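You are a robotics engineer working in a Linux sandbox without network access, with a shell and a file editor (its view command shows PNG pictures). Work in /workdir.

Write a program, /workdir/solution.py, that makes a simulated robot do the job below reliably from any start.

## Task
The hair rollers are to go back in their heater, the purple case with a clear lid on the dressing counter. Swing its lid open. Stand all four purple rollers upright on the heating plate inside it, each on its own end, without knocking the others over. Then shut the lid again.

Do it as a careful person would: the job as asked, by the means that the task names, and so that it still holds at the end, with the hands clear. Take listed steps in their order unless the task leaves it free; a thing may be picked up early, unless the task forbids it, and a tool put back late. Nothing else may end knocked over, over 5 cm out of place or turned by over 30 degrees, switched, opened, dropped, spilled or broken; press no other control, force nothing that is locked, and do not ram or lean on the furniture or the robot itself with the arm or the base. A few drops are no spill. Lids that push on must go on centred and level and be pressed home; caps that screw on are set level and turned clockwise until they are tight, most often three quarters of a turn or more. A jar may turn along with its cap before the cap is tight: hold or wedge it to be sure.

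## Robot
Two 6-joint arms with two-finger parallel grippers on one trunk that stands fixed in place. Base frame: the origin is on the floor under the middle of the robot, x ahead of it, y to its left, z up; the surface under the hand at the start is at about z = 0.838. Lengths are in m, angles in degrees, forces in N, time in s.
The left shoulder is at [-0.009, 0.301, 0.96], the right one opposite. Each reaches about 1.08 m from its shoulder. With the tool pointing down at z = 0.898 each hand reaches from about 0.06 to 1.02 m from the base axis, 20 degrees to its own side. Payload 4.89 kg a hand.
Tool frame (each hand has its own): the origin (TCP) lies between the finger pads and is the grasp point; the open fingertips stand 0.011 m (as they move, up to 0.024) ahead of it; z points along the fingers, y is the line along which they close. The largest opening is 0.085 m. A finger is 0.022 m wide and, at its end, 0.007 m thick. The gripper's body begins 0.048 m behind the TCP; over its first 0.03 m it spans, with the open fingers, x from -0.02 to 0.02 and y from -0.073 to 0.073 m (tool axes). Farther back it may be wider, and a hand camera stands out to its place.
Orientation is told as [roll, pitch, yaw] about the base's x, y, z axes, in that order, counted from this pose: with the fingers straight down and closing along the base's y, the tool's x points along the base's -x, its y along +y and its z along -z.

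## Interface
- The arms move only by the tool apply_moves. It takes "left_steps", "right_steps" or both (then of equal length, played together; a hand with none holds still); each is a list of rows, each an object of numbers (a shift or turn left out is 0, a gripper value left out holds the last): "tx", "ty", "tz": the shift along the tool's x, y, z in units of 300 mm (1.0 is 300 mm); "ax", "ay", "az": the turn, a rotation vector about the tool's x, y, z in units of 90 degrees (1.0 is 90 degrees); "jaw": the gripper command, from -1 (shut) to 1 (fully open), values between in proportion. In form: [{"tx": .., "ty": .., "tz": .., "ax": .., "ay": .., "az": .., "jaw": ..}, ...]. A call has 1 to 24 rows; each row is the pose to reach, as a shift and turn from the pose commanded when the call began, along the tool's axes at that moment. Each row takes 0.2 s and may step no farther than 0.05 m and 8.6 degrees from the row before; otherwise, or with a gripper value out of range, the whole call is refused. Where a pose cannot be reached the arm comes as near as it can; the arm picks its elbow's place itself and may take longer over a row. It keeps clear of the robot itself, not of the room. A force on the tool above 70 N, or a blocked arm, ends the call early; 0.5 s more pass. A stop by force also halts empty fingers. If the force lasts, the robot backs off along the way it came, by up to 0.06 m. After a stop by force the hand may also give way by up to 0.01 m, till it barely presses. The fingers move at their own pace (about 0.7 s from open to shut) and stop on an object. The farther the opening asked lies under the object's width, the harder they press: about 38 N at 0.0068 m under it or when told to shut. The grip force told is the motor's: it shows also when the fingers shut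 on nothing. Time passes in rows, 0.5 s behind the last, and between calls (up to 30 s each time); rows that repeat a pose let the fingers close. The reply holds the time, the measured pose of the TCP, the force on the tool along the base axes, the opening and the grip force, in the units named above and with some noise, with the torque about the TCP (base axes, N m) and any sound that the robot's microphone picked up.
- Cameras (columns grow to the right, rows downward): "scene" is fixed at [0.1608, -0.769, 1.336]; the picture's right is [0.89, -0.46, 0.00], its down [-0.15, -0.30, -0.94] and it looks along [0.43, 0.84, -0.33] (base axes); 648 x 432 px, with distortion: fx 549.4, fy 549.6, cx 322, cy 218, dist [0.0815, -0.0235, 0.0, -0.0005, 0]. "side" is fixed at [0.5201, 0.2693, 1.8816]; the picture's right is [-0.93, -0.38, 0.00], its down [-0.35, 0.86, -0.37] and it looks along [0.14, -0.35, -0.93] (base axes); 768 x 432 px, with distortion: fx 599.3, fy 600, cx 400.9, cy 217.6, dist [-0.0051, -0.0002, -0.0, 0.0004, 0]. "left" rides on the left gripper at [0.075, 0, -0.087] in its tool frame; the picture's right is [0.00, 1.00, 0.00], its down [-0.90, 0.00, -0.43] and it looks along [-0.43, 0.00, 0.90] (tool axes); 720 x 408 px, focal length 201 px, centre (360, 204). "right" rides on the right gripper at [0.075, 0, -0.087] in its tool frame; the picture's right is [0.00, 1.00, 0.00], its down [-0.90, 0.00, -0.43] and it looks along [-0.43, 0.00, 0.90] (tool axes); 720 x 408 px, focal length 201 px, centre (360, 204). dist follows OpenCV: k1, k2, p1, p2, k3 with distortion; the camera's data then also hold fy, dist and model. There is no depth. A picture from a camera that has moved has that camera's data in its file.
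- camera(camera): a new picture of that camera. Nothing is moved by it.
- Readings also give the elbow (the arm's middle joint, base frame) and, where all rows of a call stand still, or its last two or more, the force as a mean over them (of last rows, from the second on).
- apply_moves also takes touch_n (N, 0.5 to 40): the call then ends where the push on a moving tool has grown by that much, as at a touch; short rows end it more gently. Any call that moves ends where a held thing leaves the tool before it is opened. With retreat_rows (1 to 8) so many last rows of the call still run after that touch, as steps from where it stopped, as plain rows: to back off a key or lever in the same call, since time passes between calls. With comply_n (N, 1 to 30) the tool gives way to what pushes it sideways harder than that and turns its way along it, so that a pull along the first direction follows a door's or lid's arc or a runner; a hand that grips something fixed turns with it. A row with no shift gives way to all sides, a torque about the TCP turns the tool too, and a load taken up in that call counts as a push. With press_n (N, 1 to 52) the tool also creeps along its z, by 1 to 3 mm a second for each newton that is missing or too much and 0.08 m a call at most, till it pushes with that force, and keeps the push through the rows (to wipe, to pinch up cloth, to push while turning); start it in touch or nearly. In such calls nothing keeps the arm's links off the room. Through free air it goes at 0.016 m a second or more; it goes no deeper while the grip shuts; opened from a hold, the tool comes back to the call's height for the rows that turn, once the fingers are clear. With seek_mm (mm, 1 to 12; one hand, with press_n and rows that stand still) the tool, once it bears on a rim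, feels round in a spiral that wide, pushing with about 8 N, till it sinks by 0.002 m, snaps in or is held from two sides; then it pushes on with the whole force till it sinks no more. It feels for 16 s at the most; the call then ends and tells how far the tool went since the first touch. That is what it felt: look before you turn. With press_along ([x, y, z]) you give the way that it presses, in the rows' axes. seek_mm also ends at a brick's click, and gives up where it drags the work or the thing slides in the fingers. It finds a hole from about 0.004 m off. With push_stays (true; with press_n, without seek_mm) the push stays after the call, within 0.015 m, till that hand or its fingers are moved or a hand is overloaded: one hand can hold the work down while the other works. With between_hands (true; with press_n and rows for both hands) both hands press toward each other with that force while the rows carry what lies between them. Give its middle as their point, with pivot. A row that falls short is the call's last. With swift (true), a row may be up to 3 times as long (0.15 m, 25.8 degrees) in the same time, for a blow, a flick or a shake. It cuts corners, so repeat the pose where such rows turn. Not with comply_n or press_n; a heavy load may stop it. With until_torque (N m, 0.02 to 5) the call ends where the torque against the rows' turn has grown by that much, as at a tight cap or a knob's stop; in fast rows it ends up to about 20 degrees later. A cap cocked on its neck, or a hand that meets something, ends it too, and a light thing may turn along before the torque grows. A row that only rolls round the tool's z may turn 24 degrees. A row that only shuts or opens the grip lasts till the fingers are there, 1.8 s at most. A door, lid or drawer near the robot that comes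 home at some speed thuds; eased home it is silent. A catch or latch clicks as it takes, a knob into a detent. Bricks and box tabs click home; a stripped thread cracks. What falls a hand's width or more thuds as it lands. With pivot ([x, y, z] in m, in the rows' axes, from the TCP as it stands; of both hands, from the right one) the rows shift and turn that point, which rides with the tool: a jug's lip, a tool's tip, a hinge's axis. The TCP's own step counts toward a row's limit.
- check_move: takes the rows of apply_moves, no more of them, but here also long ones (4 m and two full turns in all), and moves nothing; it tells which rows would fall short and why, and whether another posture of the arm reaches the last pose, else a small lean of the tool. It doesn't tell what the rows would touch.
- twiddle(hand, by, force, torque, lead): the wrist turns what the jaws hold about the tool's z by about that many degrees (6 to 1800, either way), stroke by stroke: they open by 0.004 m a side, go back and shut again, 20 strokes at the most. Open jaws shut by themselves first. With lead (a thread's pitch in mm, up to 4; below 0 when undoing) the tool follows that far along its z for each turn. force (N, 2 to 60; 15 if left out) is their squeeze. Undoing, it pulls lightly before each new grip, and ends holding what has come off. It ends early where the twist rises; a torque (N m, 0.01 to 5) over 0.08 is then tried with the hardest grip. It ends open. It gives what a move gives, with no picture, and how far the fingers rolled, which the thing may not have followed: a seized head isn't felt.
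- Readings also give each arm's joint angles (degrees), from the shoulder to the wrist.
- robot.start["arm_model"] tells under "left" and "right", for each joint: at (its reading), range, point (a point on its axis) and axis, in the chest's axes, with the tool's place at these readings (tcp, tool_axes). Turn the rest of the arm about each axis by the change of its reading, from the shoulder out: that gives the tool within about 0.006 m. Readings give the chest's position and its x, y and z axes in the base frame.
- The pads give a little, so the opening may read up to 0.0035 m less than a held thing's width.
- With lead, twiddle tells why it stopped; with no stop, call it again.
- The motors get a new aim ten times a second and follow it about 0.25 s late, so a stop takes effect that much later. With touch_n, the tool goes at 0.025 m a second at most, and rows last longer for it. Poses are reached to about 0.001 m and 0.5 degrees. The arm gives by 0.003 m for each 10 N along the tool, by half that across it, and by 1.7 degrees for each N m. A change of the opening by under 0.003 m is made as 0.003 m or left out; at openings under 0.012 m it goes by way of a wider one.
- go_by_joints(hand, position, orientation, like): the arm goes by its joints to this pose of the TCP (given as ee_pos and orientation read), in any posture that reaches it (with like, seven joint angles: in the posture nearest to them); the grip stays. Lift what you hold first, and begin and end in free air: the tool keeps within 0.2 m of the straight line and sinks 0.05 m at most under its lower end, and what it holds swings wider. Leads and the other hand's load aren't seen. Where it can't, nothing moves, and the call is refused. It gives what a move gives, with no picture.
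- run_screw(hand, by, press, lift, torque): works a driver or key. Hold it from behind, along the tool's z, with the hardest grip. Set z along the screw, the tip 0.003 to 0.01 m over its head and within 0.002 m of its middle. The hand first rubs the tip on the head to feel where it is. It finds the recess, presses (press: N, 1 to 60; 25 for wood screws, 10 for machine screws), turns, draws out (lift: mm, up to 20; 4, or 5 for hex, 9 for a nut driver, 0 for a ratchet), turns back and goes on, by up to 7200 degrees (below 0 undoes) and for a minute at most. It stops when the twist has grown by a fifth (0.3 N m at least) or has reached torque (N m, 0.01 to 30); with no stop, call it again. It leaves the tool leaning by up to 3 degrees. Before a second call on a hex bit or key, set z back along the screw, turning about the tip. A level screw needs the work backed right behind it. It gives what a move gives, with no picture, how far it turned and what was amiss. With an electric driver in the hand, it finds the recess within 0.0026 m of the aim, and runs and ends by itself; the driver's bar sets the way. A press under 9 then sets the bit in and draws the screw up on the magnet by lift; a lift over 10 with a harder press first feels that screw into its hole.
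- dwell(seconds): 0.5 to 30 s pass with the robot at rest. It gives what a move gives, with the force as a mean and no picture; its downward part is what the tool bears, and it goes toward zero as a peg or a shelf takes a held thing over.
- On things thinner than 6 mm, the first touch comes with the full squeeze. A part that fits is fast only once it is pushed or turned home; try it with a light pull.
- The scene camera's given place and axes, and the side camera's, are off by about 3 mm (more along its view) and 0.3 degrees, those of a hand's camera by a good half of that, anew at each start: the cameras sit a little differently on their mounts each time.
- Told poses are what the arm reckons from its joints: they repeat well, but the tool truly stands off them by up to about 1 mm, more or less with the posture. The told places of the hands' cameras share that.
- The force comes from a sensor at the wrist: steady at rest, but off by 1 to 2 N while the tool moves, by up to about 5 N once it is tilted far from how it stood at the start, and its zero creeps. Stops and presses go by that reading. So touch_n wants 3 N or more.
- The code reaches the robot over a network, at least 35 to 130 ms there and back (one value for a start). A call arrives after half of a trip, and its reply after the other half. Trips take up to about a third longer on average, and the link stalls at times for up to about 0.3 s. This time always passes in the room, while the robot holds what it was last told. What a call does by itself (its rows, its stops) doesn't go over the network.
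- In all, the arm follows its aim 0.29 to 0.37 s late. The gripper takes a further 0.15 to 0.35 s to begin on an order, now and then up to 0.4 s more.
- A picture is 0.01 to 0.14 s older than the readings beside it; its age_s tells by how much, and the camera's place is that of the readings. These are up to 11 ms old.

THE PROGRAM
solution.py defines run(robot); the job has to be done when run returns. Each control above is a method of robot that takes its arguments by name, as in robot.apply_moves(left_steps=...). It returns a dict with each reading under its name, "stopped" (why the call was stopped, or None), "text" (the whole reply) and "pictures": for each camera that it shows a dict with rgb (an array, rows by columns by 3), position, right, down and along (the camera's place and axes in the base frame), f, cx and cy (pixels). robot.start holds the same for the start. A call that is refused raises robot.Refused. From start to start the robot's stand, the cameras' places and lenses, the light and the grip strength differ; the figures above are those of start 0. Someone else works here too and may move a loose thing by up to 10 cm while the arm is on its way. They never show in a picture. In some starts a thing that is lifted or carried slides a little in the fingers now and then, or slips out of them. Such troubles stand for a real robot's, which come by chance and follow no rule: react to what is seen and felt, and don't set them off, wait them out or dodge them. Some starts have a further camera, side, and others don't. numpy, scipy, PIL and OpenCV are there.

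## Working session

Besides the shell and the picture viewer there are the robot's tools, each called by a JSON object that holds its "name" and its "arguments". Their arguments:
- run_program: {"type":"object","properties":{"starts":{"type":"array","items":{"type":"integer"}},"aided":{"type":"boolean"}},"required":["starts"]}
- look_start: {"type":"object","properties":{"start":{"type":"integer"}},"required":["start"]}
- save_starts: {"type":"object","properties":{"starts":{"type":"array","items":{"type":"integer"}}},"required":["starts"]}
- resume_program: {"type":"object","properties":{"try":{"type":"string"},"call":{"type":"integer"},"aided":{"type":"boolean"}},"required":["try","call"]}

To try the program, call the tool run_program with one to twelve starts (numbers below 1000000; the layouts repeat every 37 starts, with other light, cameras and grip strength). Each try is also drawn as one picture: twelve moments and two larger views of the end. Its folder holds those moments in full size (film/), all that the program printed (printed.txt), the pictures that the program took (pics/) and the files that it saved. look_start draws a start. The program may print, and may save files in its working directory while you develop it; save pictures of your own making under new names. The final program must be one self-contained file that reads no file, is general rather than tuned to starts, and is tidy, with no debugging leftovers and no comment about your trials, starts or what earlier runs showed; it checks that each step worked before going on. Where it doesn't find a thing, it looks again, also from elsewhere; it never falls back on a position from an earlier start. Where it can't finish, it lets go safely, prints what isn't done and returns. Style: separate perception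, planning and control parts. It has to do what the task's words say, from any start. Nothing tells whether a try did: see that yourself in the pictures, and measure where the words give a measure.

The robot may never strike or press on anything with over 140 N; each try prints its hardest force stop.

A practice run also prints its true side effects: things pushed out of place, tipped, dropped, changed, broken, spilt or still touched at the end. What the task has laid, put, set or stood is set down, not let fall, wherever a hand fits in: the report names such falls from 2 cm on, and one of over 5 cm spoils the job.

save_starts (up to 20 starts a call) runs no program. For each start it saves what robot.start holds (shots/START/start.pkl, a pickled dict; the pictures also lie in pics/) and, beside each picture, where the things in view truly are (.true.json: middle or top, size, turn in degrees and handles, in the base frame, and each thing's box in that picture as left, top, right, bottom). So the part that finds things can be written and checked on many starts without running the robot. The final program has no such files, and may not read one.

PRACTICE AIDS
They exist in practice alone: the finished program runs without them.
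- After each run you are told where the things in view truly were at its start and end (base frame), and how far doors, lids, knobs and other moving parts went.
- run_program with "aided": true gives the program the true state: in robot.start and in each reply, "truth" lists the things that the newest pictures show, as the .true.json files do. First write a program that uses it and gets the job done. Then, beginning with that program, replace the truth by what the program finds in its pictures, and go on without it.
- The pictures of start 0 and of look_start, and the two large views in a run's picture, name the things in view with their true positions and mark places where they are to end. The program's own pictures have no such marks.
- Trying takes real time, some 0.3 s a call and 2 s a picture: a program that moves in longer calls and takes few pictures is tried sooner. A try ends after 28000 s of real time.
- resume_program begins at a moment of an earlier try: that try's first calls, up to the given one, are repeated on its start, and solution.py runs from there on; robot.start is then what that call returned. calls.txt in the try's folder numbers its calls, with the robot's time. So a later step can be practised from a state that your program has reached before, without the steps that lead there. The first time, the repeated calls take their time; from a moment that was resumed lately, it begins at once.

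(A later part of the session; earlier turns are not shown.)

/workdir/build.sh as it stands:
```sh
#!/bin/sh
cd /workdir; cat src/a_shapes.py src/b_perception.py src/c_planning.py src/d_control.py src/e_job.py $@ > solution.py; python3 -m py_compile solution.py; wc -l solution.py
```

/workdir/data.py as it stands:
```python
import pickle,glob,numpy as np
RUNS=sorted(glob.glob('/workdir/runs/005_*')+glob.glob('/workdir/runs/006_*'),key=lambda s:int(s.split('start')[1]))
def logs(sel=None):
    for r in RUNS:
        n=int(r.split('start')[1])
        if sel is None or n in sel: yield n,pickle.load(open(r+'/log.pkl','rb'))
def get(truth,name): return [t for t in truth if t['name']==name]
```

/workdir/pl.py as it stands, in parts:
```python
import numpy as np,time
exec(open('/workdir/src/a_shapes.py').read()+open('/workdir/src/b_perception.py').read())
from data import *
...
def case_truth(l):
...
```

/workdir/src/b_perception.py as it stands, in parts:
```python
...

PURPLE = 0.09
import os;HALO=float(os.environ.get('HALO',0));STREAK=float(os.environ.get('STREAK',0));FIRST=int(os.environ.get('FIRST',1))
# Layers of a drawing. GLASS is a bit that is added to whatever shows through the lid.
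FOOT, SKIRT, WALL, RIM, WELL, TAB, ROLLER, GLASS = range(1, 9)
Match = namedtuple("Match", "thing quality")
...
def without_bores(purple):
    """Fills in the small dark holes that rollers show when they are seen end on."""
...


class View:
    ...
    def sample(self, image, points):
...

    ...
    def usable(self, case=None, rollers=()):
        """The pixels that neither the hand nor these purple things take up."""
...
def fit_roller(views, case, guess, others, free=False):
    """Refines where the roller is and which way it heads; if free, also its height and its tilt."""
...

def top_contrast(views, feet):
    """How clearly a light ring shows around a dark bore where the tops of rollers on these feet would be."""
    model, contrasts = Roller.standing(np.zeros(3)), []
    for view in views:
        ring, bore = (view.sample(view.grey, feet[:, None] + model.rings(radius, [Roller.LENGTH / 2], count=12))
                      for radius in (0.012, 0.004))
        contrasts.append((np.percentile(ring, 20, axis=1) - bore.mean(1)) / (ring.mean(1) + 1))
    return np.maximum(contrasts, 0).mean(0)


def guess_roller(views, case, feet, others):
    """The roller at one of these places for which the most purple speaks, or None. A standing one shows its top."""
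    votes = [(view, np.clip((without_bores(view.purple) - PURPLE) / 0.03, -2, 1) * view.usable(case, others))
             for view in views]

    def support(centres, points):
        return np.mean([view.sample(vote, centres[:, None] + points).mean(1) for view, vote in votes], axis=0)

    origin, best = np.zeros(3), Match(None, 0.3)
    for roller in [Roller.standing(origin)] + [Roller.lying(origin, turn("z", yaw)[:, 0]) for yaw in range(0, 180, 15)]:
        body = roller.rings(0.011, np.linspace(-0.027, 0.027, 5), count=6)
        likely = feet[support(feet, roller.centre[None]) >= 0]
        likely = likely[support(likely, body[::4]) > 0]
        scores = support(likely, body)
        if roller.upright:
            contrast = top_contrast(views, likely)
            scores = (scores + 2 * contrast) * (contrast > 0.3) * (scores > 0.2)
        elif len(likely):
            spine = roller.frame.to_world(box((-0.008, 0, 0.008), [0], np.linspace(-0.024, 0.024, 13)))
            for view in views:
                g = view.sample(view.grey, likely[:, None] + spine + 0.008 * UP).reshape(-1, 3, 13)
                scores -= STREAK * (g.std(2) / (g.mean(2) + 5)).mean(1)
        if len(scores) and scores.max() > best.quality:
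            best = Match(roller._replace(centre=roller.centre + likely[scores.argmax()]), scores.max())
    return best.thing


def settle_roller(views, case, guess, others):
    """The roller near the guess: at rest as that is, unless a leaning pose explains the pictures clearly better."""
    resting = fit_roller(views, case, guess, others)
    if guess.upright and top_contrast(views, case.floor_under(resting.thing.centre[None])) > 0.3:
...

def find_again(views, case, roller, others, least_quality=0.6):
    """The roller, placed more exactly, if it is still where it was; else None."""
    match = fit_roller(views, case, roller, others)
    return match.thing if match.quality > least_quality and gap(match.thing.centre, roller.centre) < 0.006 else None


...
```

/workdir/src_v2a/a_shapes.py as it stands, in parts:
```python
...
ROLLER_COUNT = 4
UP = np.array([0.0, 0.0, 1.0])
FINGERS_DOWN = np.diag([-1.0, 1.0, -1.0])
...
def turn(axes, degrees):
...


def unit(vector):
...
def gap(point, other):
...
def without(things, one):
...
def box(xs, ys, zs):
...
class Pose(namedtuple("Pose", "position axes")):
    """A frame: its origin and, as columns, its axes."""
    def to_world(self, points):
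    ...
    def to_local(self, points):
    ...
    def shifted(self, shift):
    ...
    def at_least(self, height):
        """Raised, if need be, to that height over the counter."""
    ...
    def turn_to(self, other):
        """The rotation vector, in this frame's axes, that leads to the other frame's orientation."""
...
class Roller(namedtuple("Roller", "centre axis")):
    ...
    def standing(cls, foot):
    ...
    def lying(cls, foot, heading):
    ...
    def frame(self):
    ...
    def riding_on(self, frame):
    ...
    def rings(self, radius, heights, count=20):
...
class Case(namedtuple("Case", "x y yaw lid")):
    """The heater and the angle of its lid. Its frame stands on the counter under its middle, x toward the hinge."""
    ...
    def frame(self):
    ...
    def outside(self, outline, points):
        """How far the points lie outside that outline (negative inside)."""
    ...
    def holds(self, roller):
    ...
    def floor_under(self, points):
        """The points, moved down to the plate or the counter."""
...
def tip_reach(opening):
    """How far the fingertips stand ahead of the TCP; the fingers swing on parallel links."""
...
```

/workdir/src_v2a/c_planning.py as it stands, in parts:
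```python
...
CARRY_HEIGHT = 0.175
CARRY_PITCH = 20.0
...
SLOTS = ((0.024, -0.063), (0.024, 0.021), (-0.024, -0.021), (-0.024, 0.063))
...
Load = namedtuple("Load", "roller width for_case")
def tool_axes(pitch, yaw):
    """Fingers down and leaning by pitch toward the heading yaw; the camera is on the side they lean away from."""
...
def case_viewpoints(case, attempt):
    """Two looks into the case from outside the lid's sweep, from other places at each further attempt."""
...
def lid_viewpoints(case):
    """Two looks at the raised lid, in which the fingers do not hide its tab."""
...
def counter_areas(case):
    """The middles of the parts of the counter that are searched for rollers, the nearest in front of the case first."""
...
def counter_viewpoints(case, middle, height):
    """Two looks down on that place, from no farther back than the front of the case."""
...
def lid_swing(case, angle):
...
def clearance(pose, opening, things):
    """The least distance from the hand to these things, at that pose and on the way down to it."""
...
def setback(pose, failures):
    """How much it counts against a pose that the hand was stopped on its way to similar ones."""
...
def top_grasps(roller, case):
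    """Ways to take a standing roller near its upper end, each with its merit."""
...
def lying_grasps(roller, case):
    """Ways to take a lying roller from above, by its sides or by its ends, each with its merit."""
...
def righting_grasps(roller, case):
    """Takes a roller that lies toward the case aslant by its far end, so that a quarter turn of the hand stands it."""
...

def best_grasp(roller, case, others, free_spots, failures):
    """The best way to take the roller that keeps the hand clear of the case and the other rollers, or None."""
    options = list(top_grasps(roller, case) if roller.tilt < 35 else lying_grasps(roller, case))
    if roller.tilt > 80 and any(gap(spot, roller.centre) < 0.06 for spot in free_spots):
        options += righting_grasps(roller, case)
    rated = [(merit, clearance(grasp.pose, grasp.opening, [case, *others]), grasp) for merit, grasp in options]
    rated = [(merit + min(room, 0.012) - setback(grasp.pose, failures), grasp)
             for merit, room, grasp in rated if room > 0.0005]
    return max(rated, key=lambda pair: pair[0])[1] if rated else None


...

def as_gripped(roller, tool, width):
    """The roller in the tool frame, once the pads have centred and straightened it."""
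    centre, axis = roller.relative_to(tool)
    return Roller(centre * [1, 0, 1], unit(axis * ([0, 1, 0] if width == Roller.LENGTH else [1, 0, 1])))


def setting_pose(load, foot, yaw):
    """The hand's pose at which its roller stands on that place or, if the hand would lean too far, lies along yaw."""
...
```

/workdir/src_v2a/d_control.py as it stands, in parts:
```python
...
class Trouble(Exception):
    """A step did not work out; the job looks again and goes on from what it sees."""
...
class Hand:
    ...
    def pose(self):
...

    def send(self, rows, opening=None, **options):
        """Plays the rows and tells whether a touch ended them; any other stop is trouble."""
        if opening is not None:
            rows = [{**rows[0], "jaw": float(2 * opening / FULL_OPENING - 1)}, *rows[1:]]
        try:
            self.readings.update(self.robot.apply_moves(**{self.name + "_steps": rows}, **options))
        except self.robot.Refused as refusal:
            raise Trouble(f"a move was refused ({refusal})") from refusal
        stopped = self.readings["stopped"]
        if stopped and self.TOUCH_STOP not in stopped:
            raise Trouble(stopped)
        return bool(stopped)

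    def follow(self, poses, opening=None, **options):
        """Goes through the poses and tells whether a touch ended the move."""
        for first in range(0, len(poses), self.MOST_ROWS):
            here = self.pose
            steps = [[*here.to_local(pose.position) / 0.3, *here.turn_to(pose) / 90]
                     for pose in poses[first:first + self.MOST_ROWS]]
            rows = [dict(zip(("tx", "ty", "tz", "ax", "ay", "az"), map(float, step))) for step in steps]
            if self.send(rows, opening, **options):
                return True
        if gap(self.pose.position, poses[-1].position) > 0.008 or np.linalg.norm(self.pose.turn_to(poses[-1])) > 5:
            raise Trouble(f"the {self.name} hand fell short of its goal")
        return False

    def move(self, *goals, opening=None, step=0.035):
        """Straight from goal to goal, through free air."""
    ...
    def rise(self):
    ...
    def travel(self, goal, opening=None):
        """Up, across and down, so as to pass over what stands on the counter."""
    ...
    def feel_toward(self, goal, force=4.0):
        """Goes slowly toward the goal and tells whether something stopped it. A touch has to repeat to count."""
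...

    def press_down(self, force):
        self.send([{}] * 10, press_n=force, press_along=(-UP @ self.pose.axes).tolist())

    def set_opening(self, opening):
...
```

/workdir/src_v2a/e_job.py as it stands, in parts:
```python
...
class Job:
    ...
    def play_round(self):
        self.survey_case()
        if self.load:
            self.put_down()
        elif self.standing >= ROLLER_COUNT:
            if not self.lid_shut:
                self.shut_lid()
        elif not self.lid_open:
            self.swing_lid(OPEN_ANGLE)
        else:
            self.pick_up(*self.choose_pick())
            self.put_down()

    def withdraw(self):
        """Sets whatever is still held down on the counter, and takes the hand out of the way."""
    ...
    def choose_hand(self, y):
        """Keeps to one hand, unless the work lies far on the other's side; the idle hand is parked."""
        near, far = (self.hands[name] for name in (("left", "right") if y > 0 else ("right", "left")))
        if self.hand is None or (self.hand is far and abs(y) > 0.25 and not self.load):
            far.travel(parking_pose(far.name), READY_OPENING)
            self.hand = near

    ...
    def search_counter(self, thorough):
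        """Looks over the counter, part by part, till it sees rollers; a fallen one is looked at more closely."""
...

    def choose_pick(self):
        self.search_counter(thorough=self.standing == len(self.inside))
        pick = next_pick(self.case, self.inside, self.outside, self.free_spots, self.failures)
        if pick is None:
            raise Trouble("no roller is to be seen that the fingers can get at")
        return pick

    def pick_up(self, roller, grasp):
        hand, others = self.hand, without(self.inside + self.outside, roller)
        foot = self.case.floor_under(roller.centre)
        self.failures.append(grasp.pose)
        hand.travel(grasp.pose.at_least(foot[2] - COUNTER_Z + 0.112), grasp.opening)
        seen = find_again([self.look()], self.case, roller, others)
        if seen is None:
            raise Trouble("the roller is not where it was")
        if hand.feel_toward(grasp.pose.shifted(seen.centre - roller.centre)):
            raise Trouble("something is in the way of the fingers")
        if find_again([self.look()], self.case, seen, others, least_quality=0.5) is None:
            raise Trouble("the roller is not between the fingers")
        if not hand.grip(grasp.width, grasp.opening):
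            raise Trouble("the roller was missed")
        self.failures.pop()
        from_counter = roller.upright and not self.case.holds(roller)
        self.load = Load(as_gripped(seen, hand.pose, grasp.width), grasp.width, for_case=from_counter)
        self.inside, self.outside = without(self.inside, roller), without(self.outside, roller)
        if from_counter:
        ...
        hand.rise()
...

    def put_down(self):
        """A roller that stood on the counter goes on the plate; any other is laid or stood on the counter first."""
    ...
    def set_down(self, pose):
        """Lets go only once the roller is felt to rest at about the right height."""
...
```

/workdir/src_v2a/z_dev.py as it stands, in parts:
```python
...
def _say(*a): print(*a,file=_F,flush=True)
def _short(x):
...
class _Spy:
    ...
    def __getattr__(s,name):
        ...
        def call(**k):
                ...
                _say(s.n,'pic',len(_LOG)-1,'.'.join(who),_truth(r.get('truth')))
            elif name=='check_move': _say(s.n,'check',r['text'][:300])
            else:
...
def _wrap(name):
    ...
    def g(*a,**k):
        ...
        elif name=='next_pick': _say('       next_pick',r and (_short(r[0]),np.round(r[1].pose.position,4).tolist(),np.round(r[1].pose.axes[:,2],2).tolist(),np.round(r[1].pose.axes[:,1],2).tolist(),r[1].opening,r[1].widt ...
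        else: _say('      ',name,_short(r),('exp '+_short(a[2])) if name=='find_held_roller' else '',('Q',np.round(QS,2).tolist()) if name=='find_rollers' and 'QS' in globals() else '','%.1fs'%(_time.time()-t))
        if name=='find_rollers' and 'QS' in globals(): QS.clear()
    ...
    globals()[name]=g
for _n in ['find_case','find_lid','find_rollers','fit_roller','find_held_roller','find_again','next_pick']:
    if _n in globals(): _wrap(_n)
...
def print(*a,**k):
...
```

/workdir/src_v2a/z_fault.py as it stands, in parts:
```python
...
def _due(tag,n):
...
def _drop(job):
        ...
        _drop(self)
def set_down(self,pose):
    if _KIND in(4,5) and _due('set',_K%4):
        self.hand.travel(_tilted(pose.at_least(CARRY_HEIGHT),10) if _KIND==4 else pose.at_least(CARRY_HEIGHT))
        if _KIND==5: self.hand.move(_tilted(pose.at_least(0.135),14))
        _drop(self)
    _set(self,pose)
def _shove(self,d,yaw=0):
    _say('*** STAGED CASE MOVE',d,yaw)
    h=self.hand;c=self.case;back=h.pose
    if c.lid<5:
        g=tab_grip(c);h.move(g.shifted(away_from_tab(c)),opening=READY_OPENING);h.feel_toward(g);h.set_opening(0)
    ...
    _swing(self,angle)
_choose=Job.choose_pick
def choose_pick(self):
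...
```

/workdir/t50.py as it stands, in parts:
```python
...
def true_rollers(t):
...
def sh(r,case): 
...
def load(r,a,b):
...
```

```bash
cd /workdir && python3 - <<'EOF'
import re
s=open('src/b_perception.py').read()
s=re.sub(r"import os;HALO.*\n","",s)
a=s.index('def top_contrast(');b=s.index('def find_again(')
new='''def top_contrast(views, feet):
    """How clearly a light ring shows around a dark bore where the tops of rollers on these feet would be."""
    model, contrasts = Roller.standing(np.zeros(3)), []
    for view in views:
        ring, bore = (view.sample(view.grey, feet[:, None] + model.rings(radius, [Roller.LENGTH / 2], count=12))
                      for radius in (0.012, 0.004))
        contrasts.append((np.percentile(ring, 20, axis=1) - bore.mean(1)) / (ring.mean(1) + 1))
    return np.maximum(contrasts, 0).mean(0)


def unevenness(views, feet, model):
    """How much the brightness varies along the backs of rollers that would lie like the model on these feet."""
    back = model.frame.to_world(box((-0.008, 0, 0.008), [0], np.linspace(-0.024, 0.024, 13))) + 0.008 * UP
    lines = np.array([view.sample(view.grey, feet[:, None, None] + back.reshape(3, -1, 3)) for view in views])
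    return (lines.std(3) / (lines.mean(3) + 5)).mean((0, 2))


def guess_roller(views, case, feet, others):
    """The roller, standing or lying at one of these places, for which the pictures speak most, or None."""
    votes = [(view, np.clip((without_bores(view.purple) - PURPLE) / 0.03, -2, 1) * view.usable(case, others))
             for view in views]

    def support(centres, points):
        return np.mean([view.sample(vote, centres[:, None] + points).mean(1) for view, vote in votes], axis=0)

    origin, best = np.zeros(3), Match(None, 0.2)
    for model in [Roller.standing(origin)] + [Roller.lying(origin, turn("z", yaw)[:, 0]) for yaw in range(0, 180, 15)]:
        body = model.rings(0.011, np.linspace(-0.027, 0.027, 5), count=6)
        likely = feet[support(feet, model.centre[None]) >= 0]
        likely = likely[support(likely, body[::4]) > 0]
        scores = support(likely, body)
        if model.upright:
            contrast = top_contrast(views, likely)
            scores = (scores + 2 * contrast) * (contrast > CLEAR_TOP) * (scores > 0.2)
        else:
            scores -= 0.8 * unevenness(views, likely, model)
        if len(scores) and scores.max() > best.quality:
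            best = Match(model._replace(centre=model.centre + likely[scores.argmax()]), scores.max())
    return best.thing


def settle_roller(views, case, guess, others):
    """The roller near the guess: standing or lying like it, unless it clearly leans or lies on something."""
    resting = fit_roller(views, case, guess, others)
    if guess.upright and top_contrast(views, case.floor_under(resting.thing.centre[None]))[0] > CLEAR_TOP:
        return resting
    free = fit_roller(views, case, resting.thing, others, free=True)
    differs = abs(free.thing.tilt - guess.tilt) > 12 or abs(free.thing.centre[2] - guess.centre[2]) > 0.006
    return free if differs and 1 - free.quality < 0.6 * (1 - resting.quality) else resting


def find_rollers(views, case, middle, half_sizes, known=()):
    """The rollers, besides the known ones, whose middles lie in that rectangle."""
    places = box(*(at + np.arange(-half, half, 0.004) for at, half in zip(middle, half_sizes)), [0.0])
    places = places[(case.outside(case.BODY, places) > 0.01) | (case.outside(case.WELL, places) < -0.01)]
    candidates, found = [], []
    for _ in range(ROLLER_COUNT + 2):
        guess = guess_roller(views, case, case.floor_under(places), [*known, *candidates])
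        if guess is None:
            break
        candidates.append(guess)
    for index, candidate in enumerate(candidates):
        match = settle_roller(views, case, candidate, [*known, *without(candidates, candidate)])
        candidates[index] = match.thing
        if match.quality > 0.7:
            found.append(match.thing)
    return found


'''
s=s[:a]+new+s[b:]
s=s.replace("PURPLE = 0.09\n","PURPLE = 0.09\nCLEAR_TOP = 0.3\n")
open('src/b_perception.py','w').write(s)
EOF
export OMP_NUM_THREADS=1 OPENBLAS_NUM_THREADS=1; timeout 200 python3 t50.py; timeout 360 python3 t54.py
```

```text
601300 48 k2 n4/4 BAD(-43,-13,50 t90 h84)->(-51,-13,50 t90 h85) (26,-16,50 t90 h151)3.5/1 (-22,59,50 t90 h136)4.5/0 BAD(-12,-87,49 t90 h163)->(-19,-87,50 t90 h164) 0.7s
601302 36 k2 n3/4 (25,-62,67 t0)1.2/0 BAD(39,12,67 t0)->(24,-63,67 t0) (-3,-75,50 t90 h134)3.6/0 (11,87,50 t90 h162)2.6/1 0.6s
601303 48 k2 n3/4 (7,33,50 t90 h43)1.3/1 (-28,41,50 t90 h43)0.8/2 BAD(47,18,67 t0)->(63,15,50 t90 h171) BAD(-22,87,49 t90 h19)->(-28,41,50 t90 h45) 0.7s
601305 32 k0 n3/4 (-47,33,49 t90 h89)1.1/0 BAD(-7,52,50 t90 h68)->(-47,33,50 t90 h89) (28,18,67 t0)0.8/0 (23,-63,67 t0)2.0/0 0.5s
601306 46 k1 n4/4 (22,-53,49 t90 h171)2.6/0 (24,-1,50 t90 h68)0.7/2 (-5,-87,49 t90 h5)2.0/2 BAD(-34,-39,50 t90 h81)->(-37,-39,57 t85 h80) 0.7s
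601306 48 k2 n4/4 (22,-53,49 t90 h171)3.0/1 (24,-1,50 t90 h68)1.1/2 (-5,-87,49 t90 h5)1.8/0 BAD(-34,-39,50 t90 h81)->(-40,-40,58 t87 h81) 0.7s
601307 29 k1 n3/3 (19,-75,67 t0)2.0/0 BAD(27,-37,49 t90 h165)->(36,-40,50 t90 h165) (27,7,49 t90 h153)3.4/1 0.4s
601307 40 k1 n4/4 (19,-75,67 t0)2.1/0 (-47,6,50 t90 h89)0.9/1 BAD(27,-37,49 t90 h165)->(37,-40,50 t90 h165) (25,-1,50 t90 h154)3.3/1 0.5s
0 1 bad of 28
1 3 bad of 25
2 4 bad of 25
011_start600400 12 case n1/1 BAD(34,-74,68 t45 h4)->(33,-75,65 t58 h159)
011_start600400 16 case n1/1 BAD(34,-74,68 t45 h4)->(33,-74,64 t54 h160)
014_start601400 13 counter n0/2 MISS(-339,145,32 t0) MISS(-337,45,32 t0)
014_start601400 20 counter n3/4 BAD(-480,-151,15 t90 h15)->(-360,-24,15 t90 h147)
014_start601400 22 counter n0/2 MISS(-339,145,32 t0) MISS(-337,45,32 t0)
014_start601400 24 counter n3/4 BAD(-480,-151,15 t90 h15)->(-360,-24,15 t90 h147)
014_start601400 29 counter n3/4 BAD(-480,-151,15 t90 h15)->(-360,-24,15 t90 h147)
014_start601400 31 counter n1/2 BAD(-338,45,32 t0)->(-309,56,15 t90 h88)
014_start601400 33 counter n3/4 BAD(-480,-151,15 t90 h15)->(-360,-24,15 t90 h147)
014_start601400 38 counter n3/4 BAD(-480,-151,15 t90 h15)->(-360,-24,15 t90 h147)
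014_start601401 13 counter n1/3 BAD(-340,145,32 t0)->(-95,-76,15 t90 h98) BAD(-338,45,32 t0)->(-95,-76,15 t90 h98)
014_start601401 20 counter n3/4 BAD(-260,-5,15 t90 h176)->(-263,-7,31 t83 h176) BAD(-260,-11,15 t90 h176)->(-263,-7,31 t83 h176)
014_start601401 22 counter n2/4 BAD(-340,145,32 t0)->(-260,-11,15 t90 h176) BAD(-338,45,32 t0)->(-260,-11,15 t90 h176)
014_start601401 31 counter n3/4 BAD(-352,52,32 t0)->(-299,111,15 t90 h46)
case 2 bad of 139 tops [0.48 0.5  0.53 0.68] err [1.22 2.4  3.37]
counter 12 bad of 150 tops [0.59 0.62 0.64 0.74] err [0.88 2.07 3.24]
```

```bash
cd /workdir && python3 - <<'EOF'
import pickle,numpy as np,glob
s=pickle.load(open(sorted(glob.glob('shots/*/start.pkl'))[0],'rb'))
m=s['arm_model']['right']
print(m if not isinstance(m,dict) else '\n'.join(f'{k}: {v}' for k,v in m.items()))
EOF
grep -h -B2 "fell short" runs/01[1-3]*/trace.txt | cut -c1-260
```

```text
at: [13.92, -8.52, 0.0, 85.44, 77.11, 89.94, 13.84]
range: [[-170.0, 170.0], [-95.0, 112.0], [0.0, 0.0], [2.0, 164.0], [-66.0, 273.0], [-170.0, 170.0], [-175.0, 175.0]]
point: [[0.06, -0.42, 0.0], [0.0268, -0.2861, 0.0], [0.0268, -0.2861, 0.0], [-0.0028, -0.4284, 0.4203], [0.3678, -0.3365, 0.509], [0.3373, -0.2132, 0.509], [0.4346, -0.189, 0.4093]]
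axis: [[0.0, 0.0, 1.0], [-0.2405, 0.9706, 0.0], [0.0, 0.0, 0.0], [-0.2405, 0.9706, 0.0], [0.2405, -0.9706, 0.0], [-0.9706, -0.2405, -0.0034], [0.003, 0.0019, -1.0]]
slides: [False, False, False, False, False, False, False]
tcp: [0.4351, -0.1887, 0.2673]
tool_axes: [[-1.0, -0.0013, -0.003], [-0.0013, 1.0, 0.0019], [0.003, 0.0019, -1.0]]
       next_pick ('R([0.8384, 0.0153, 0.8958] t=26 [0.4, 0.16, 0.9])', [0.8433, 0.0199, 0.9142], [-0.01, -0.34, -0.94], [1.0, -0.02, 0.0], 0.06, 0.03)
109    r 171.1 [0.7786, 0.0114, 1.0364] [-3.1, -15.7, -67.7] F [1.5, -0.9, 0.5] op 0.0601 0.2   ['right hand out of reach, approached as far as the arm can: row 11 (row 11: joint 3 at its end (1 is at the shoulder); short by 0.009 m and 3.0 degrees)']
>>> Trouble: the right hand fell short of its goal
--
       find_rollers []   0.9s
130    r 200.4 [0.7205, 0.0841, 1.1069] [0.2, -0.3, 0.0] F [0.6, -0.6, -0.4] op 0.0601 0.0   ['right hand out of reach, approached as far as the arm can: row 11 (row 11: joint 3 at its end (1 is at the shoulder); short by 0.034 m and 0.0 degrees)']
>>> Trouble: the right hand fell short of its goal
```

```bash
cd /workdir && cat > reach.py <<'EOF'
from pl import *
exec(open('/workdir/src/c_planning.py').read())
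def stretch(pose,name):
    "distance shoulder-wrist1 minus the most (negative = reachable)"
    s=1 if name=='right' else -1
    m=np.array([1,s,1]);z=pose.axes[:,2]*m;p=pose.position*m-0.2417*z-[0.06,-0.42,0.9601]
    d4=np.dot([0.4346-0.06,-0.189+0.42],[-0.2405,0.9706])
    a=np.arctan2(p[1],p[0])-np.arcsin(d4/np.hypot(*p[:2]));fw=np.array([np.cos(a),np.sin(a),0]);n=np.array([-np.sin(a),np.cos(a),0])
    a5=unit(np.cross(z,n));a5*=np.sign(a5@fw) if abs(a5@fw)>1e-6 else 1
    w=p-0.1*a5-d4*n
    return np.linalg.norm(w)-0.8165
if __name__=='__main__':
    print(stretch(Pose(np.array([0.7205,0.0841,1.1069]),tool_axes(0,0)),'right'),stretch(Pose(np.array([0.7786,0.0114,1.0364]),turn('xyz',[-3.1,-15.7,-67.7])@FINGERS_DOWN),'right'))
    for x,y in [(0.8,-0.02),(0.85,-0.07),(0.85,-0.02),(0.85,0.0),(0.85,0.05),(0.85,0.12),(0.9,0.0),(0.94,0.0)]:
        c=Case(x,y,0,100);f=lambda ps:'%4.0f'%(1000*max(stretch(p,'right') for p in ps))
        ld=Load(Roller(np.array([0,0,0.02]),turn('y',20)@UP),0.03,True)
        print((x,y),'view',f(case_viewpoints(c,0)),f(case_viewpoints(c,1)),'lidview',f(lid_viewpoints(c)),'swing',f(lid_swing(c._replace(lid=0),100)),
          'slots',f([setting_pose(ld,c.frame.to_world([*s,0.035]),0).at_least(CARRY_HEIGHT) for s in SLOTS]),
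          'areas',*[f(counter_viewpoints(c,m,0.27)) for m in counter_areas(c)[:2]],
          'lying',*[f([Pose(c.frame.to_world([0.03,0.07,h]),tool_axes(l,0))]) for h in(0.06,0.175) for l in(0,10,20)])
EOF
python3 reach.py
```

```text
0.0016217066782922007 0.00016816808714470444
(0.8, -0.02) view  -97  -80 lidview -198 swing  -70 slots  -84 areas -148  -57 lying   -4  -42  -77   29  -11  -48
(0.85, -0.07) view  -84  -70 lidview -196 swing  -50 slots  -66 areas -144  -46 lying   15  -25  -61   47    6  -33
(0.85, -0.02) view  -59  -43 lidview -165 swing  -28 slots  -43 areas -117  -21 lying   38   -0  -36   69   30   -8
(0.85, 0.0) view  -49  -32 lidview -152 swing  -19 slots  -33 areas -105  -11 lying   48   10  -25   79   40    2
(0.85, 0.05) view  -21   -4 lidview -118 swing    6 slots   -7 areas  -76   16 lying   74   37    3  105   66   30
(0.85, 0.12) view   21   40 lidview  -68 swing   43 slots   32 areas  -31   57 lying  114   79   46  143  106   72
(0.9, 0.0) view  -10    5 lidview -116 swing   23 slots    8 areas  -73   26 lying   91   52   17  120   81   43
(0.94, 0.0) view   21   36 lidview  -87 swing   58 slots   42 areas  -46   56 lying  126   87   51  154  114   76
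```

```bash
cd /workdir && grep -rh "check" runs/*/trace.txt runs/*/printed.txt runs/*/calls.txt 2>/dev/null | grep -v check_lid | head -8 | cut -c1-400; ls; cat tr.sh fin.sh
```

```text
__pycache__
build.sh
crop.py
data.py
dev
fin.sh
geo.py
m.py
mont.py
pics
pl.py
reach.py
runs
shots
showlog.py
solution.py
src
src_v1
src_v2a
start0
t1.py
t10.py
t11.py
t12.py
t13.py
t14.py
t15.py
t16.py
t17.py
t18.py
t19.py
t2.py
t20.py
t21.py
t22.py
t3.py
t30.py
t31.py
t4.py
t40.out
t40.py
t41.py
t42.py
t5.py
t50.py
t51.py
t52.py
t53.py
t54.py
t6.py
t7.py
t8.py
t9.py
tools_list.py
tr.sh
v
#!/bin/sh
# compact trace from the staged mishap on
awk '/\*\*\*/{on=1} on' $1/trace.txt | grep -v "^[0-9]*    [lr] .*[0-9] *$" | grep -v "^[0-9]*    [lr] .*touch_n': [0-9.]*} *$" | sed -e 's/stopped in row.*asked.*/TOUCH/' -e 's/choose_pick.search_counter.//' -e 's/   [0-9.]*s$//' | cut -c1-${3:-250} | head -${2:-60}
#!/bin/sh
# last true state of each run
for d in "$@"; do echo "$d $(grep TRUE $d/trace.txt | tail -1 | sed 's/.*TRUE//')"; done
```

```bash
cd /workdir && cat > t55.py <<'EOF'
from reach import *
from t50 import true_rollers,sh
import pl
S=[]
for r in sorted(glob.glob('runs/014_start6013*')+glob.glob('runs/01[13]_start600[45]*')):
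    log=pickle.load(open(r+'/log.pkl','rb'));seen=[]
    for l in log:
        if not(l[0]=='' or l[0].endswith('survey_case')): continue
        try: ct=case_truth(l)
        except Exception: continue
        tr=[t for t in true_rollers(l[3]) if ct.holds(t)]
        for t in tr:
            if t.tilt>10 and all(gap(t.centre,s.centre)>0.008 for s in seen):
                seen.append(t);S.append((r[-6:],ct,t,[o for o in tr if o.tilt<10]))
pickle.dump([(n,tuple(c),tuple(t),[tuple(o) for o in O]) for n,c,t,O in S],open('/tmp/S.pkl','wb'))
for n,c,t,O in S:
    hand='left' if c.y>0 else 'right'
    opts=[g for m,g in (top_grasps(t,c) if t.tilt<35 else lying_grasps(t,c))]
    cl=np.array([clearance(g.pose,g.opening,[c]) for g in opts]);co=np.array([clearance(g.pose,g.opening,[c,*O]) for g in opts])
    re=np.array([stretch(g.pose.at_least(CARRY_HEIGHT),hand) for g in opts]);re2=np.array([stretch(g.pose.at_least(0.14),hand) for g in opts])
    f=lambda a:'%5.1f'%(1000*a.max()) if len(a) else '  -  '
    print(n,'(%.2f %.2f)'%c[:2],'%-26s'%sh(t,c),'alone',f(cl),'with standing',f(co),'reachable alone',f(cl[re<0.005]),f(cl[re2<0.005]))
EOF
python3 t55.py
```

```text
600400 (0.85 0.03) (34,-74,68 t45 h4)         alone   6.4 with standing   6.4 reachable alone   6.4   6.4
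600402 (0.80 -0.02) (-5,-55,50 t90 h77)        alone  11.3 with standing   1.8 reachable alone  11.3  11.3
600403 (0.85 -0.07) (-10,19,50 t90 h75)        alone  22.9 with standing   3.1 reachable alone  22.9  22.9
600407 (0.85 -0.07) (-8,87,50 t90 h16)         alone   1.5 with standing   1.5 reachable alone  -5.3  -5.3
600501 (0.80 -0.02) (-25,79,50 t90 h11)        alone  -2.7 with standing  -2.7 reachable alone  -2.7  -2.7
600502 (0.85 -0.02) (-7,25,50 t90 h65)         alone  16.6 with standing  12.4 reachable alone  16.6  16.6
600503 (0.80 -0.02) (-4,16,50 t90 h122)        alone  20.1 with standing   5.0 reachable alone  20.1  20.1
601300 (0.85 0.03) (-37,-12,49 t90 h70)       alone   3.3 with standing   3.3 reachable alone   3.3   3.3
601300 (0.85 0.03) (-23,50,50 t90 h144)       alone  14.4 with standing  14.4 reachable alone  14.4  14.4
601300 (0.85 0.03) (14,-42,50 t90 h152)       alone  27.3 with standing  27.3 reachable alone  27.3  27.3
601300 (0.85 0.03) (26,-16,50 t90 h151)       alone  29.9 with standing  29.9 reachable alone  29.9  29.9
601300 (0.85 0.03) (-22,59,50 t90 h136)       alone  10.1 with standing  10.1 reachable alone  10.1  10.1
601300 (0.85 0.03) (-12,-87,49 t90 h163)      alone  -1.6 with standing  -1.6 reachable alone  -6.7  -6.7
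601301 (0.85 -0.02) (14,-11,50 t90 h100)       alone  29.0 with standing  20.0 reachable alone  29.0  29.0
601301 (0.85 -0.02) (-6,-65,50 t90 h105)       alone   8.6 with standing   6.2 reachable alone   8.6   8.6
601301 (0.85 -0.02) (23,-7,50 t90 h118)        alone  18.7 with standing  18.7 reachable alone  18.7  18.7
601301 (0.85 -0.02) (31,-8,50 t90 h119)        alone  11.2 with standing  11.2 reachable alone  11.2  11.2
601301 (0.85 -0.02) (-28,46,50 t90 h43)        alone   7.8 with standing   7.8 reachable alone   4.7   4.7
601302 (0.80 -0.02) (-3,-75,50 t90 h134)       alone   6.0 with standing   6.0 reachable alone   6.0   6.0
601302 (0.80 -0.02) (11,87,50 t90 h162)        alone   0.0 with standing   0.0 reachable alone   0.0   0.0
601303 (0.85 -0.07) (-22,86,49 t90 h21)        alone  -2.9 with standing  -2.9 reachable alone  -6.6  -2.9
601303 (0.85 -0.07) (-11,34,50 t90 h105)       alone  15.5 with standing  12.9 reachable alone  15.5  15.5
601303 (0.85 -0.07) (7,33,50 t90 h43)          alone  23.7 with standing  10.5 reachable alone  23.7  23.7
601303 (0.85 -0.07) (-28,41,50 t90 h43)        alone  10.6 with standing  10.1 reachable alone   6.3  10.6
601304 (0.85 0.03) (-17,-5,50 t90 h2)         alone  36.7 with standing  19.9 reachable alone  36.7  36.7
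601304 (0.85 0.03) (15,11,50 t90 h38)         alone  25.0 with standing  17.6 reachable alone  25.0  25.0
601304 (0.85 0.03) (-15,47,50 t90 h6)         alone  17.7 with standing  17.7 reachable alone  17.7  17.7
601305 (0.85 -0.02) (-2,50,50 t90 h62)         alone  14.9 with standing   7.2 reachable alone  14.9  14.9
601305 (0.85 -0.02) (-47,33,49 t90 h89)        alone   8.2 with standing   7.8 reachable alone   8.2   8.2
601306 (0.80 -0.02) (19,-93,70 t34 h104)       alone   5.5 with standing   5.5 reachable alone   5.5   5.5
601306 (0.80 -0.02) (-38,-26,49 t90 h74)       alone   5.3 with standing   5.3 reachable alone   5.3   5.3
601306 (0.80 -0.02) (23,-43,50 t90 h161)       alone  27.7 with standing  27.7 reachable alone  27.7  27.7
601306 (0.80 -0.02) (-24,-25,49 t90 h77)       alone  14.9 with standing  14.9 reachable alone  14.9  14.9
601306 (0.80 -0.02) (22,-53,49 t90 h171)       alone  15.8 with standing  15.8 reachable alone  15.8  15.8
601306 (0.80 -0.02) (24,-1,50 t90 h68)         alone  14.9 with standing  14.9 reachable alone  14.9  14.9
601306 (0.80 -0.02) (-5,-87,49 t90 h5)         alone  -0.1 with standing  -0.1 reachable alone  -0.1  -0.1
601306 (0.80 -0.02) (-34,-39,50 t90 h81)       alone   7.4 with standing   7.4 reachable alone   7.4   7.4
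601307 (0.85 -0.07) (26,-6,50 t90 h147)        alone  28.6 with standing  28.6 reachable alone  28.6  28.6
601307 (0.85 -0.07) (27,-37,49 t90 h165)       alone  32.0 with standing   2.8 reachable alone  32.0  32.0
601307 (0.85 -0.07) (27,7,49 t90 h153)         alone  30.7 with standing  30.7 reachable alone  30.7  30.7
601307 (0.85 -0.07) (-47,6,50 t90 h89)         alone   8.2 with standing   8.2 reachable alone   8.2   8.2
```

```bash
cd /workdir && cat > src/z_chk.py <<'EOF'


def run(robot):
    job=Job(robot);h=job.hands['right'];here=h.pose
    import time
    for poses in ([Pose(np.array([0.7,-0.1,1.0]),tool_axes(0,0))],[Pose(np.array([0.88,0.05,1.013]),tool_axes(0,0))],
                  [Pose(np.array([0.88,0.05,1.013]),tool_axes(20,0)),Pose(np.array([0.88,0.05,0.9]),tool_axes(20,0))],
                  [Pose(np.array([0.88,0.03,1.013]),tool_axes(10,0)),Pose(np.array([0.88,0.03,0.9]),tool_axes(10,0))],
                  [Pose(np.array([0.6,0.0,1.013]),tool_axes(-45,0))],[Pose(np.array([0.6,0.0,1.013]),tool_axes(0,100))]):
        steps = [[*here.to_local(pose.position) / 0.3, *here.turn_to(pose) / 90] for pose in poses]
        rows = [dict(zip(("tx", "ty", "tz", "ax", "ay", "az"), map(float, step))) for step in steps]
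        r=robot.check_move(right_steps=rows);print({k:v for k,v in r.items() if k!='pictures'})
EOF
./build.sh src/z_chk.py
```

```text
1173 solution.py
```

{"name": "run_program", "arguments": {"starts": [0], "aided": true}}

```text
start 0: the program ran to its end; ended at 0 s after 6 calls; force stops 0; side effects: none; picture: runs/015_start0/film.png
truly, at the start (base frame, m): heated roller set lid middle [0.849, -0.07, 0.952], turned to -0.0 degrees (shut 0.0, open 105.0); heated roller middle [0.515, 0.081, 0.87], turned -90.0 degrees; roller set's heating plate top [0.85, -0.07, 0.873], turned -90.0 degrees; heated roller middle [0.515, -0.019, 0.87], turned -90.0 degrees; heated roller middle [0.515, -0.119, 0.87], turned -90.0 degrees; heated roller middle [0.455, -0.199, 0.87], turned -90.0 degrees; steamer nozzle middle [0.746, -0.35, 1.003], turned to -0.0 degrees (shut 0.0, open 30.0); silver bangle middle [0.63, -0.17, 0.842], turned -90.0 degrees
truly, at the end (base frame, m): heated roller set lid middle [0.849, -0.07, 0.952], turned to -0.0 degrees (shut 0.0, open 105.0); heated roller middle [0.515, 0.081, 0.87], turned -90.0 degrees; roller set's heating plate top [0.85, -0.07, 0.873], turned -90.0 degrees; heated roller middle [0.515, -0.019, 0.87], turned -90.0 degrees; heated roller middle [0.515, -0.119, 0.87], turned -90.0 degrees; heated roller middle [0.455, -0.199, 0.87], turned -90.0 degrees; steamer nozzle middle [0.746, -0.35, 1.003], turned to -0.0 degrees (shut 0.0, open 30.0); silver bangle middle [0.63, -0.17, 0.842], turned -90.0 degrees
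truly, parts that move: heated roller set lid turns from 0 (shut) to 105 (open) degrees: -0 at the start, -0 to -0 on the way, -0 at the end; steamer nozzle turns from 0 (shut) to 30 (open) degrees: -0 at the start, -0 to -0 on the way, -0 at the end
'moves': 'turns', 'axis': [0.0, 1.0, 0.0], 'pivot': [0.922, -0.07, 0.914], 'now': -0.0, 'shut_open': [0.0, 105.0]}, {'name': 'heated roller', 'centre': [0.515, 0.081, 0.87], 'size': [0.03, 0.03, 0.064], 'yaw': -90.0, 'tilt': 0, 'foot_top_z': [0.838, 0.902]}, {'name': "roller set's heating plate", 'top': [0.85, -0.07, 0.873], 'size': [0.216, 0.11], 'yaw': -90.0}, {'name': 'heated roller', 'centre': [0.515, -0.019, 0.87], 'size': [0.03, 0.03, 0.064], 'yaw': -90.0, 'tilt': 0, 'foot_top_z': [0.838, 0.902]}, {'name': 'heated roller', 'centre': [0.515, -0.119, 0.87], 'size': [0.03, 0.03, 0.064], 'yaw': -90.0, 'tilt': 0, 'foot_top_z': [0.838, 0.902]}, {'name': 'heated roller', 'centre': [0.455, -0.199, 0.87], 'size': [0.03, 0.03, 0.064], 'yaw': -90.0, 'tilt': 0, 'foot_top_z': [0.838, 0.902]}, {'name': 'steamer nozzle', 'centre': [0.746, -0.35, 1.003], 'handles': [[0.745, -0.35, 1.003]], 'moves': 'turns', 'axis': [0.0, 1.0, 0.0], 'pivot': [0.775, -0.35, 1.003], 'now': -0.0, 'shut_open': [0.0, 30.0]}, {'name': 'silver bangle', 'centre': [0.63, -0.17, 0.842], 'size': [0.074, 0.074, 0.011], 'yaw': -90.0, 'tilt': 0, 'foot_top_z': [0.836, 0.848]}]}
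{'stopped': None, 'text': 'every row is in reach', 'every row is in reach': '', 'truth': [{'name': 'heated roller set lid', 'centre': [0.849, -0.07, 0.952], 'handles': [[0.77, -0.07, 0.918]], 'moves': 'turns', 'axis': [0.0, 1.0, 0.0], 'pivot': [0.922, -0.07, 0.914], 'now': -0.0, 'shut_open': [0.0, 105.0]}, {'name': 'heated roller', 'centre': [0.515, 0.081, 0.87], 'size': [0.03, 0.03, 0.064], 'yaw': -90.0, 'tilt': 0, 'foot_top_z': [0.838, 0.902]}, {'name': "roller set's heating plate", 'top': [0.85, -0.07, 0.873], 'size': [0.216, 0.11], 'yaw': -90.0}, {'name': 'heated roller', 'centre': [0.515, -0.019, 0.87], 'size': [0.03, 0.03, 0.064], 'yaw': -90.0, 'tilt': 0, 'foot_top_z': [0.838, 0.902]}, {'name': 'heated roller', 'centre': [0.515, -0.119, 0.87], 'size': [0.03, 0.03, 0.064], 'yaw': -90.0, 'tilt': 0, 'foot_top_z': [0.838, 0.902]}, {'name': 'heated roller', 'centre': [0.455, -0.199, 0.87], 'size': [0.03, 0.03, 0.064], 'yaw': -90.0, 'tilt': 0, 'foot_top_z': [0.838, 0.902]}, {'name': 'steamer nozzle', 'centre': [0.746, -0.35, 1.003], 'handles': [[0.745, -0.35, 1.003]], 'moves': 'turns', 'axis': [0.0, 1.0, 0.0], 'pivot': [0.775, -0.35, 1.003], 'now': -0.0, 'shut_open': [0.0, 30.0]}, {'name': 'silver bangle', 'centre': [0.63, -0.17, 0.842], 'size': [0.074, 0.074, 0.011], 'yaw': -90.0, 'tilt': 0, 'foot_top_z': [0.836, 0.848]}]}
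```

```bash
cd /workdir && sed "s/, 'truth'.*//" runs/015_start0/printed.txt | cut -c1-700
```

```text
{'stopped': None, 'text': 'every row is in reach', 'every row is in reach': ''
{'stopped': None, 'text': 'right hand would fall short: row 1 (row 1: joint 3 at its end (1 is at the shoulder); short by 0.093 m and 0.0 degrees; no clear posture reaches the last pose from here)', 'right hand would fall short': 'row 1 (row 1: joint 3 at its end (1 is at the shoulder); short by 0.093 m and 0.0 degrees; no clear posture reaches the last pose from here)'
{'stopped': None, 'text': 'every row is in reach', 'every row is in reach': ''
{'stopped': None, 'text': 'right hand would fall short: row 1, 2 (row 1: joint 3 at its end (1 is at the shoulder); short by 0.026 m and 0.0 degrees; another posture of the arm reaches the last pose)', 'right hand would fall short': 'row 1, 2 (row 1: joint 3 at its end (1 is at the shoulder); short by 0.026 m and 0.0 degrees; another posture of the arm reaches the last pose)'
{'stopped': None, 'text': 'every row is in reach', 'every row is in reach': ''
{'stopped': None, 'text': 'every row is in reach', 'every row is in reach': ''
```

```bash
cd /workdir && python3 - <<'EOF'
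s=open('src/c_planning.py').read()
a=s.index('def best_grasp(');b=s.index('def as_gripped(')
s=s[:a]+'''def best_grasp(roller, case, others, free_spots, failures, in_reach):
    """The best way to take the roller that keeps the hand clear of the case and the other rollers, or None."""
    options = list(top_grasps(roller, case) if roller.tilt < 35 else lying_grasps(roller, case))
    if roller.tilt > 80 and any(gap(spot, roller.centre) < 0.06 for spot in free_spots):
        options += righting_grasps(roller, case)
    rated = [(merit, clearance(grasp.pose, grasp.opening, [case, *others]), grasp) for merit, grasp in options]
    rated = [(merit + min(room, 0.012) - setback(grasp.pose, failures), grasp)
             for merit, room, grasp in rated if room > 0.0005]
    return next((grasp for _, grasp in sorted(rated, key=lambda pair: -pair[0]) if in_reach(grasp.pose)), None)


def next_pick(case, inside, outside, free_spots, failures, in_reach):
    """The roller to take next and how, or None. Fallen ones leave the case first, if need be after their neighbours."""
    def grasp_for(roller, others):
        return best_grasp(roller, case, others, free_spots, failures, in_reach)

    wanted = [roller for roller in inside if not roller.upright]
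    if not wanted:
        wanted = sorted(outside, key=lambda roller: (not roller.upright, gap(roller.centre, case.frame.position)))
    elif grasp_for(wanted[0], []):
        wanted = sorted(inside, key=lambda roller: (roller.upright, gap(roller.centre, wanted[0].centre)))
    for roller in wanted:
        grasp = grasp_for(roller, without(inside + outside, roller))
        if grasp:
            return roller, grasp
    return None


def rolling_stroke(case, inside):
    """Where shut fingertips land on a roller that lies near a wall, and the shift that rolls it inward; or None."""
    for roller in inside:
        across = roller.frame.axes[:, 0]
        way = across @ (case.frame.position - roller.centre)
        if roller.tilt > 80 and abs(way) > 0.02:
            inward, axes = across * np.sign(way), tool_axes(CARRY_PITCH, case.yaw)
            back = roller.centre + Roller.RADIUS * UP - 0.004 * inward
            return Pose(back - axes @ [0.011, 0, tip_reach(0)], axes), 0.02 * inward
    return None


'''+s[b:]
open('src/c_planning.py','w').write(s)

s=open('src/d_control.py').read()
s=s.replace('''    def send(self, rows,''','''    def rows_to(self, poses):
        here = self.pose
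        steps = [[*here.to_local(pose.position) / 0.3, *here.turn_to(pose) / 90] for pose in poses]
        return [dict(zip(("tx", "ty", "tz", "ax", "ay", "az"), map(float, step))) for step in steps]

    def can_reach(self, pose):
        rows = self.rows_to([pose.at_least(CARRY_HEIGHT), pose])
        return "fall short" not in self.robot.check_move(**{self.name + "_steps": rows})["text"]

    def send(self, rows,''')
a=s.index("            here = self.pose\n            steps = [[*here.to_local(pose.position) / 0.3, *here.turn_to(pose) / 90]\n");b=s.index("                return True\n        if gap(self.pose")
s=s[:a]+"            if self.send(self.rows_to(poses[first:first + self.MOST_ROWS]), opening, **options):\n"+s[b:]
s=s.replace('''    def press_down(self, force):
        self.send([{}] * 10, press_n=force, press_along=(-UP @ self.pose.axes).tolist())
''','''    def press_down(self, force, stroke=(0.0, 0.0, 0.0)):
        poses = [self.pose.shifted(shift) for shift in np.linspace(np.zeros(3), stroke, 10)]
        self.send(self.rows_to(poses), press_n=force, press_along=(-UP @ self.pose.axes).tolist())
''')
open('src/d_control.py','w').write(s)

s=open('src/e_job.py').read()
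s=s.replace('''        else:
            self.pick_up(*self.choose_pick())
            self.put_down()
''','''        else:
            self.move_a_roller()
''')
s=s.replace('''"""Keeps to one hand, unless the work lies far on the other's side; the idle hand is parked."""''','''"""Keeps to one hand, unless the work lies clearly on the other's side; the idle hand is parked."""''').replace("abs(y) > 0.25 and","abs(y) > 0.03 and")
a=s.index("    def choose_pick(");b=s.index("    def pick_up(")
s=s[:a]+'''    def move_a_roller(self):
        self.search_counter(thorough=self.standing == len(self.inside))
        pick = next_pick(self.case, self.inside, self.outside, self.free_spots, self.failures, self.hand.can_reach)
        if pick:
            self.pick_up(*pick)
            self.put_down()
        else:
            self.roll_inward()

    def roll_inward(self):
        """Makes room for the fingers beside a roller that has fallen over close to a wall of the case."""
        plan = rolling_stroke(self.case, self.inside)
        if plan is None:
            raise Trouble("no roller is to be seen that the fingers can get at")
        landing, stroke = plan
        self.hand.travel(landing.at_least(CARRY_HEIGHT), opening=0)
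        if not self.hand.feel_toward(landing.shifted(-0.008 * UP)) or gap(self.hand.pose.position, landing.position) > 0.008:
            raise Trouble("the fingertips did not land on the roller")
        self.hand.press_down(3, stroke)
        self.hand.rise()

'''+s[b:]
open('src/e_job.py','w').write(s)

s=open('src/z_fault.py').read()
s=s.replace("Job.choose_pick","Job.move_a_roller").replace("[],[]))","[],[],lambda p:True))")
s=s.replace("def set_down(self,pose):\n",'''def set_down(self,pose):
    if _KIND==15 and _due('set',_K%4):
        # lay the roller along x close to an end wall by letting it topple there
        c=self.case;side=(1,-1)[_K//4%2];_say('*** STAGED LAY')
        p=setting_pose(self.load,c.frame.to_world([0,side*0.083,0.035]),c.yaw)
        mid=self.load.roller.riding_on(p).centre;R=turn('y',(-38,20)[0])
        self.hand.travel(Pose(mid+R@(p.position-mid)+[0.0,0,0.012],R@p.axes) if False else p.shifted([0,0,0.012]))
        q=self.hand.pose;self.hand.move(Pose(mid+turn('y',32)@(q.position-mid),turn('y',32)@q.axes))
        _drop(self)
''')
open('src/z_fault.py','w').write(s)
s=open('src/z_dev.py').read()
s=s.replace("'find_again','next_pick']","'find_again','next_pick','rolling_stroke']").replace("elif name=='check_move': _say(s.n,'check',r['text'][:300])","elif name=='check_move': 'short' in r['text'] and _say(s.n,'check',r['text'][:110])").replace("_short(r),('exp","_short(r) if name!='rolling_stroke' else r and (np.round(r[0].position,3),np.round(r[1],3)),('exp")
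open('src/z_dev.py','w').write(s)
EOF
sed -i 's/choose_pick.search_counter./move_a_roller./' tr.sh
./build.sh src/z_dev.py src/z_fault.py
```

```text
1363 solution.py
```

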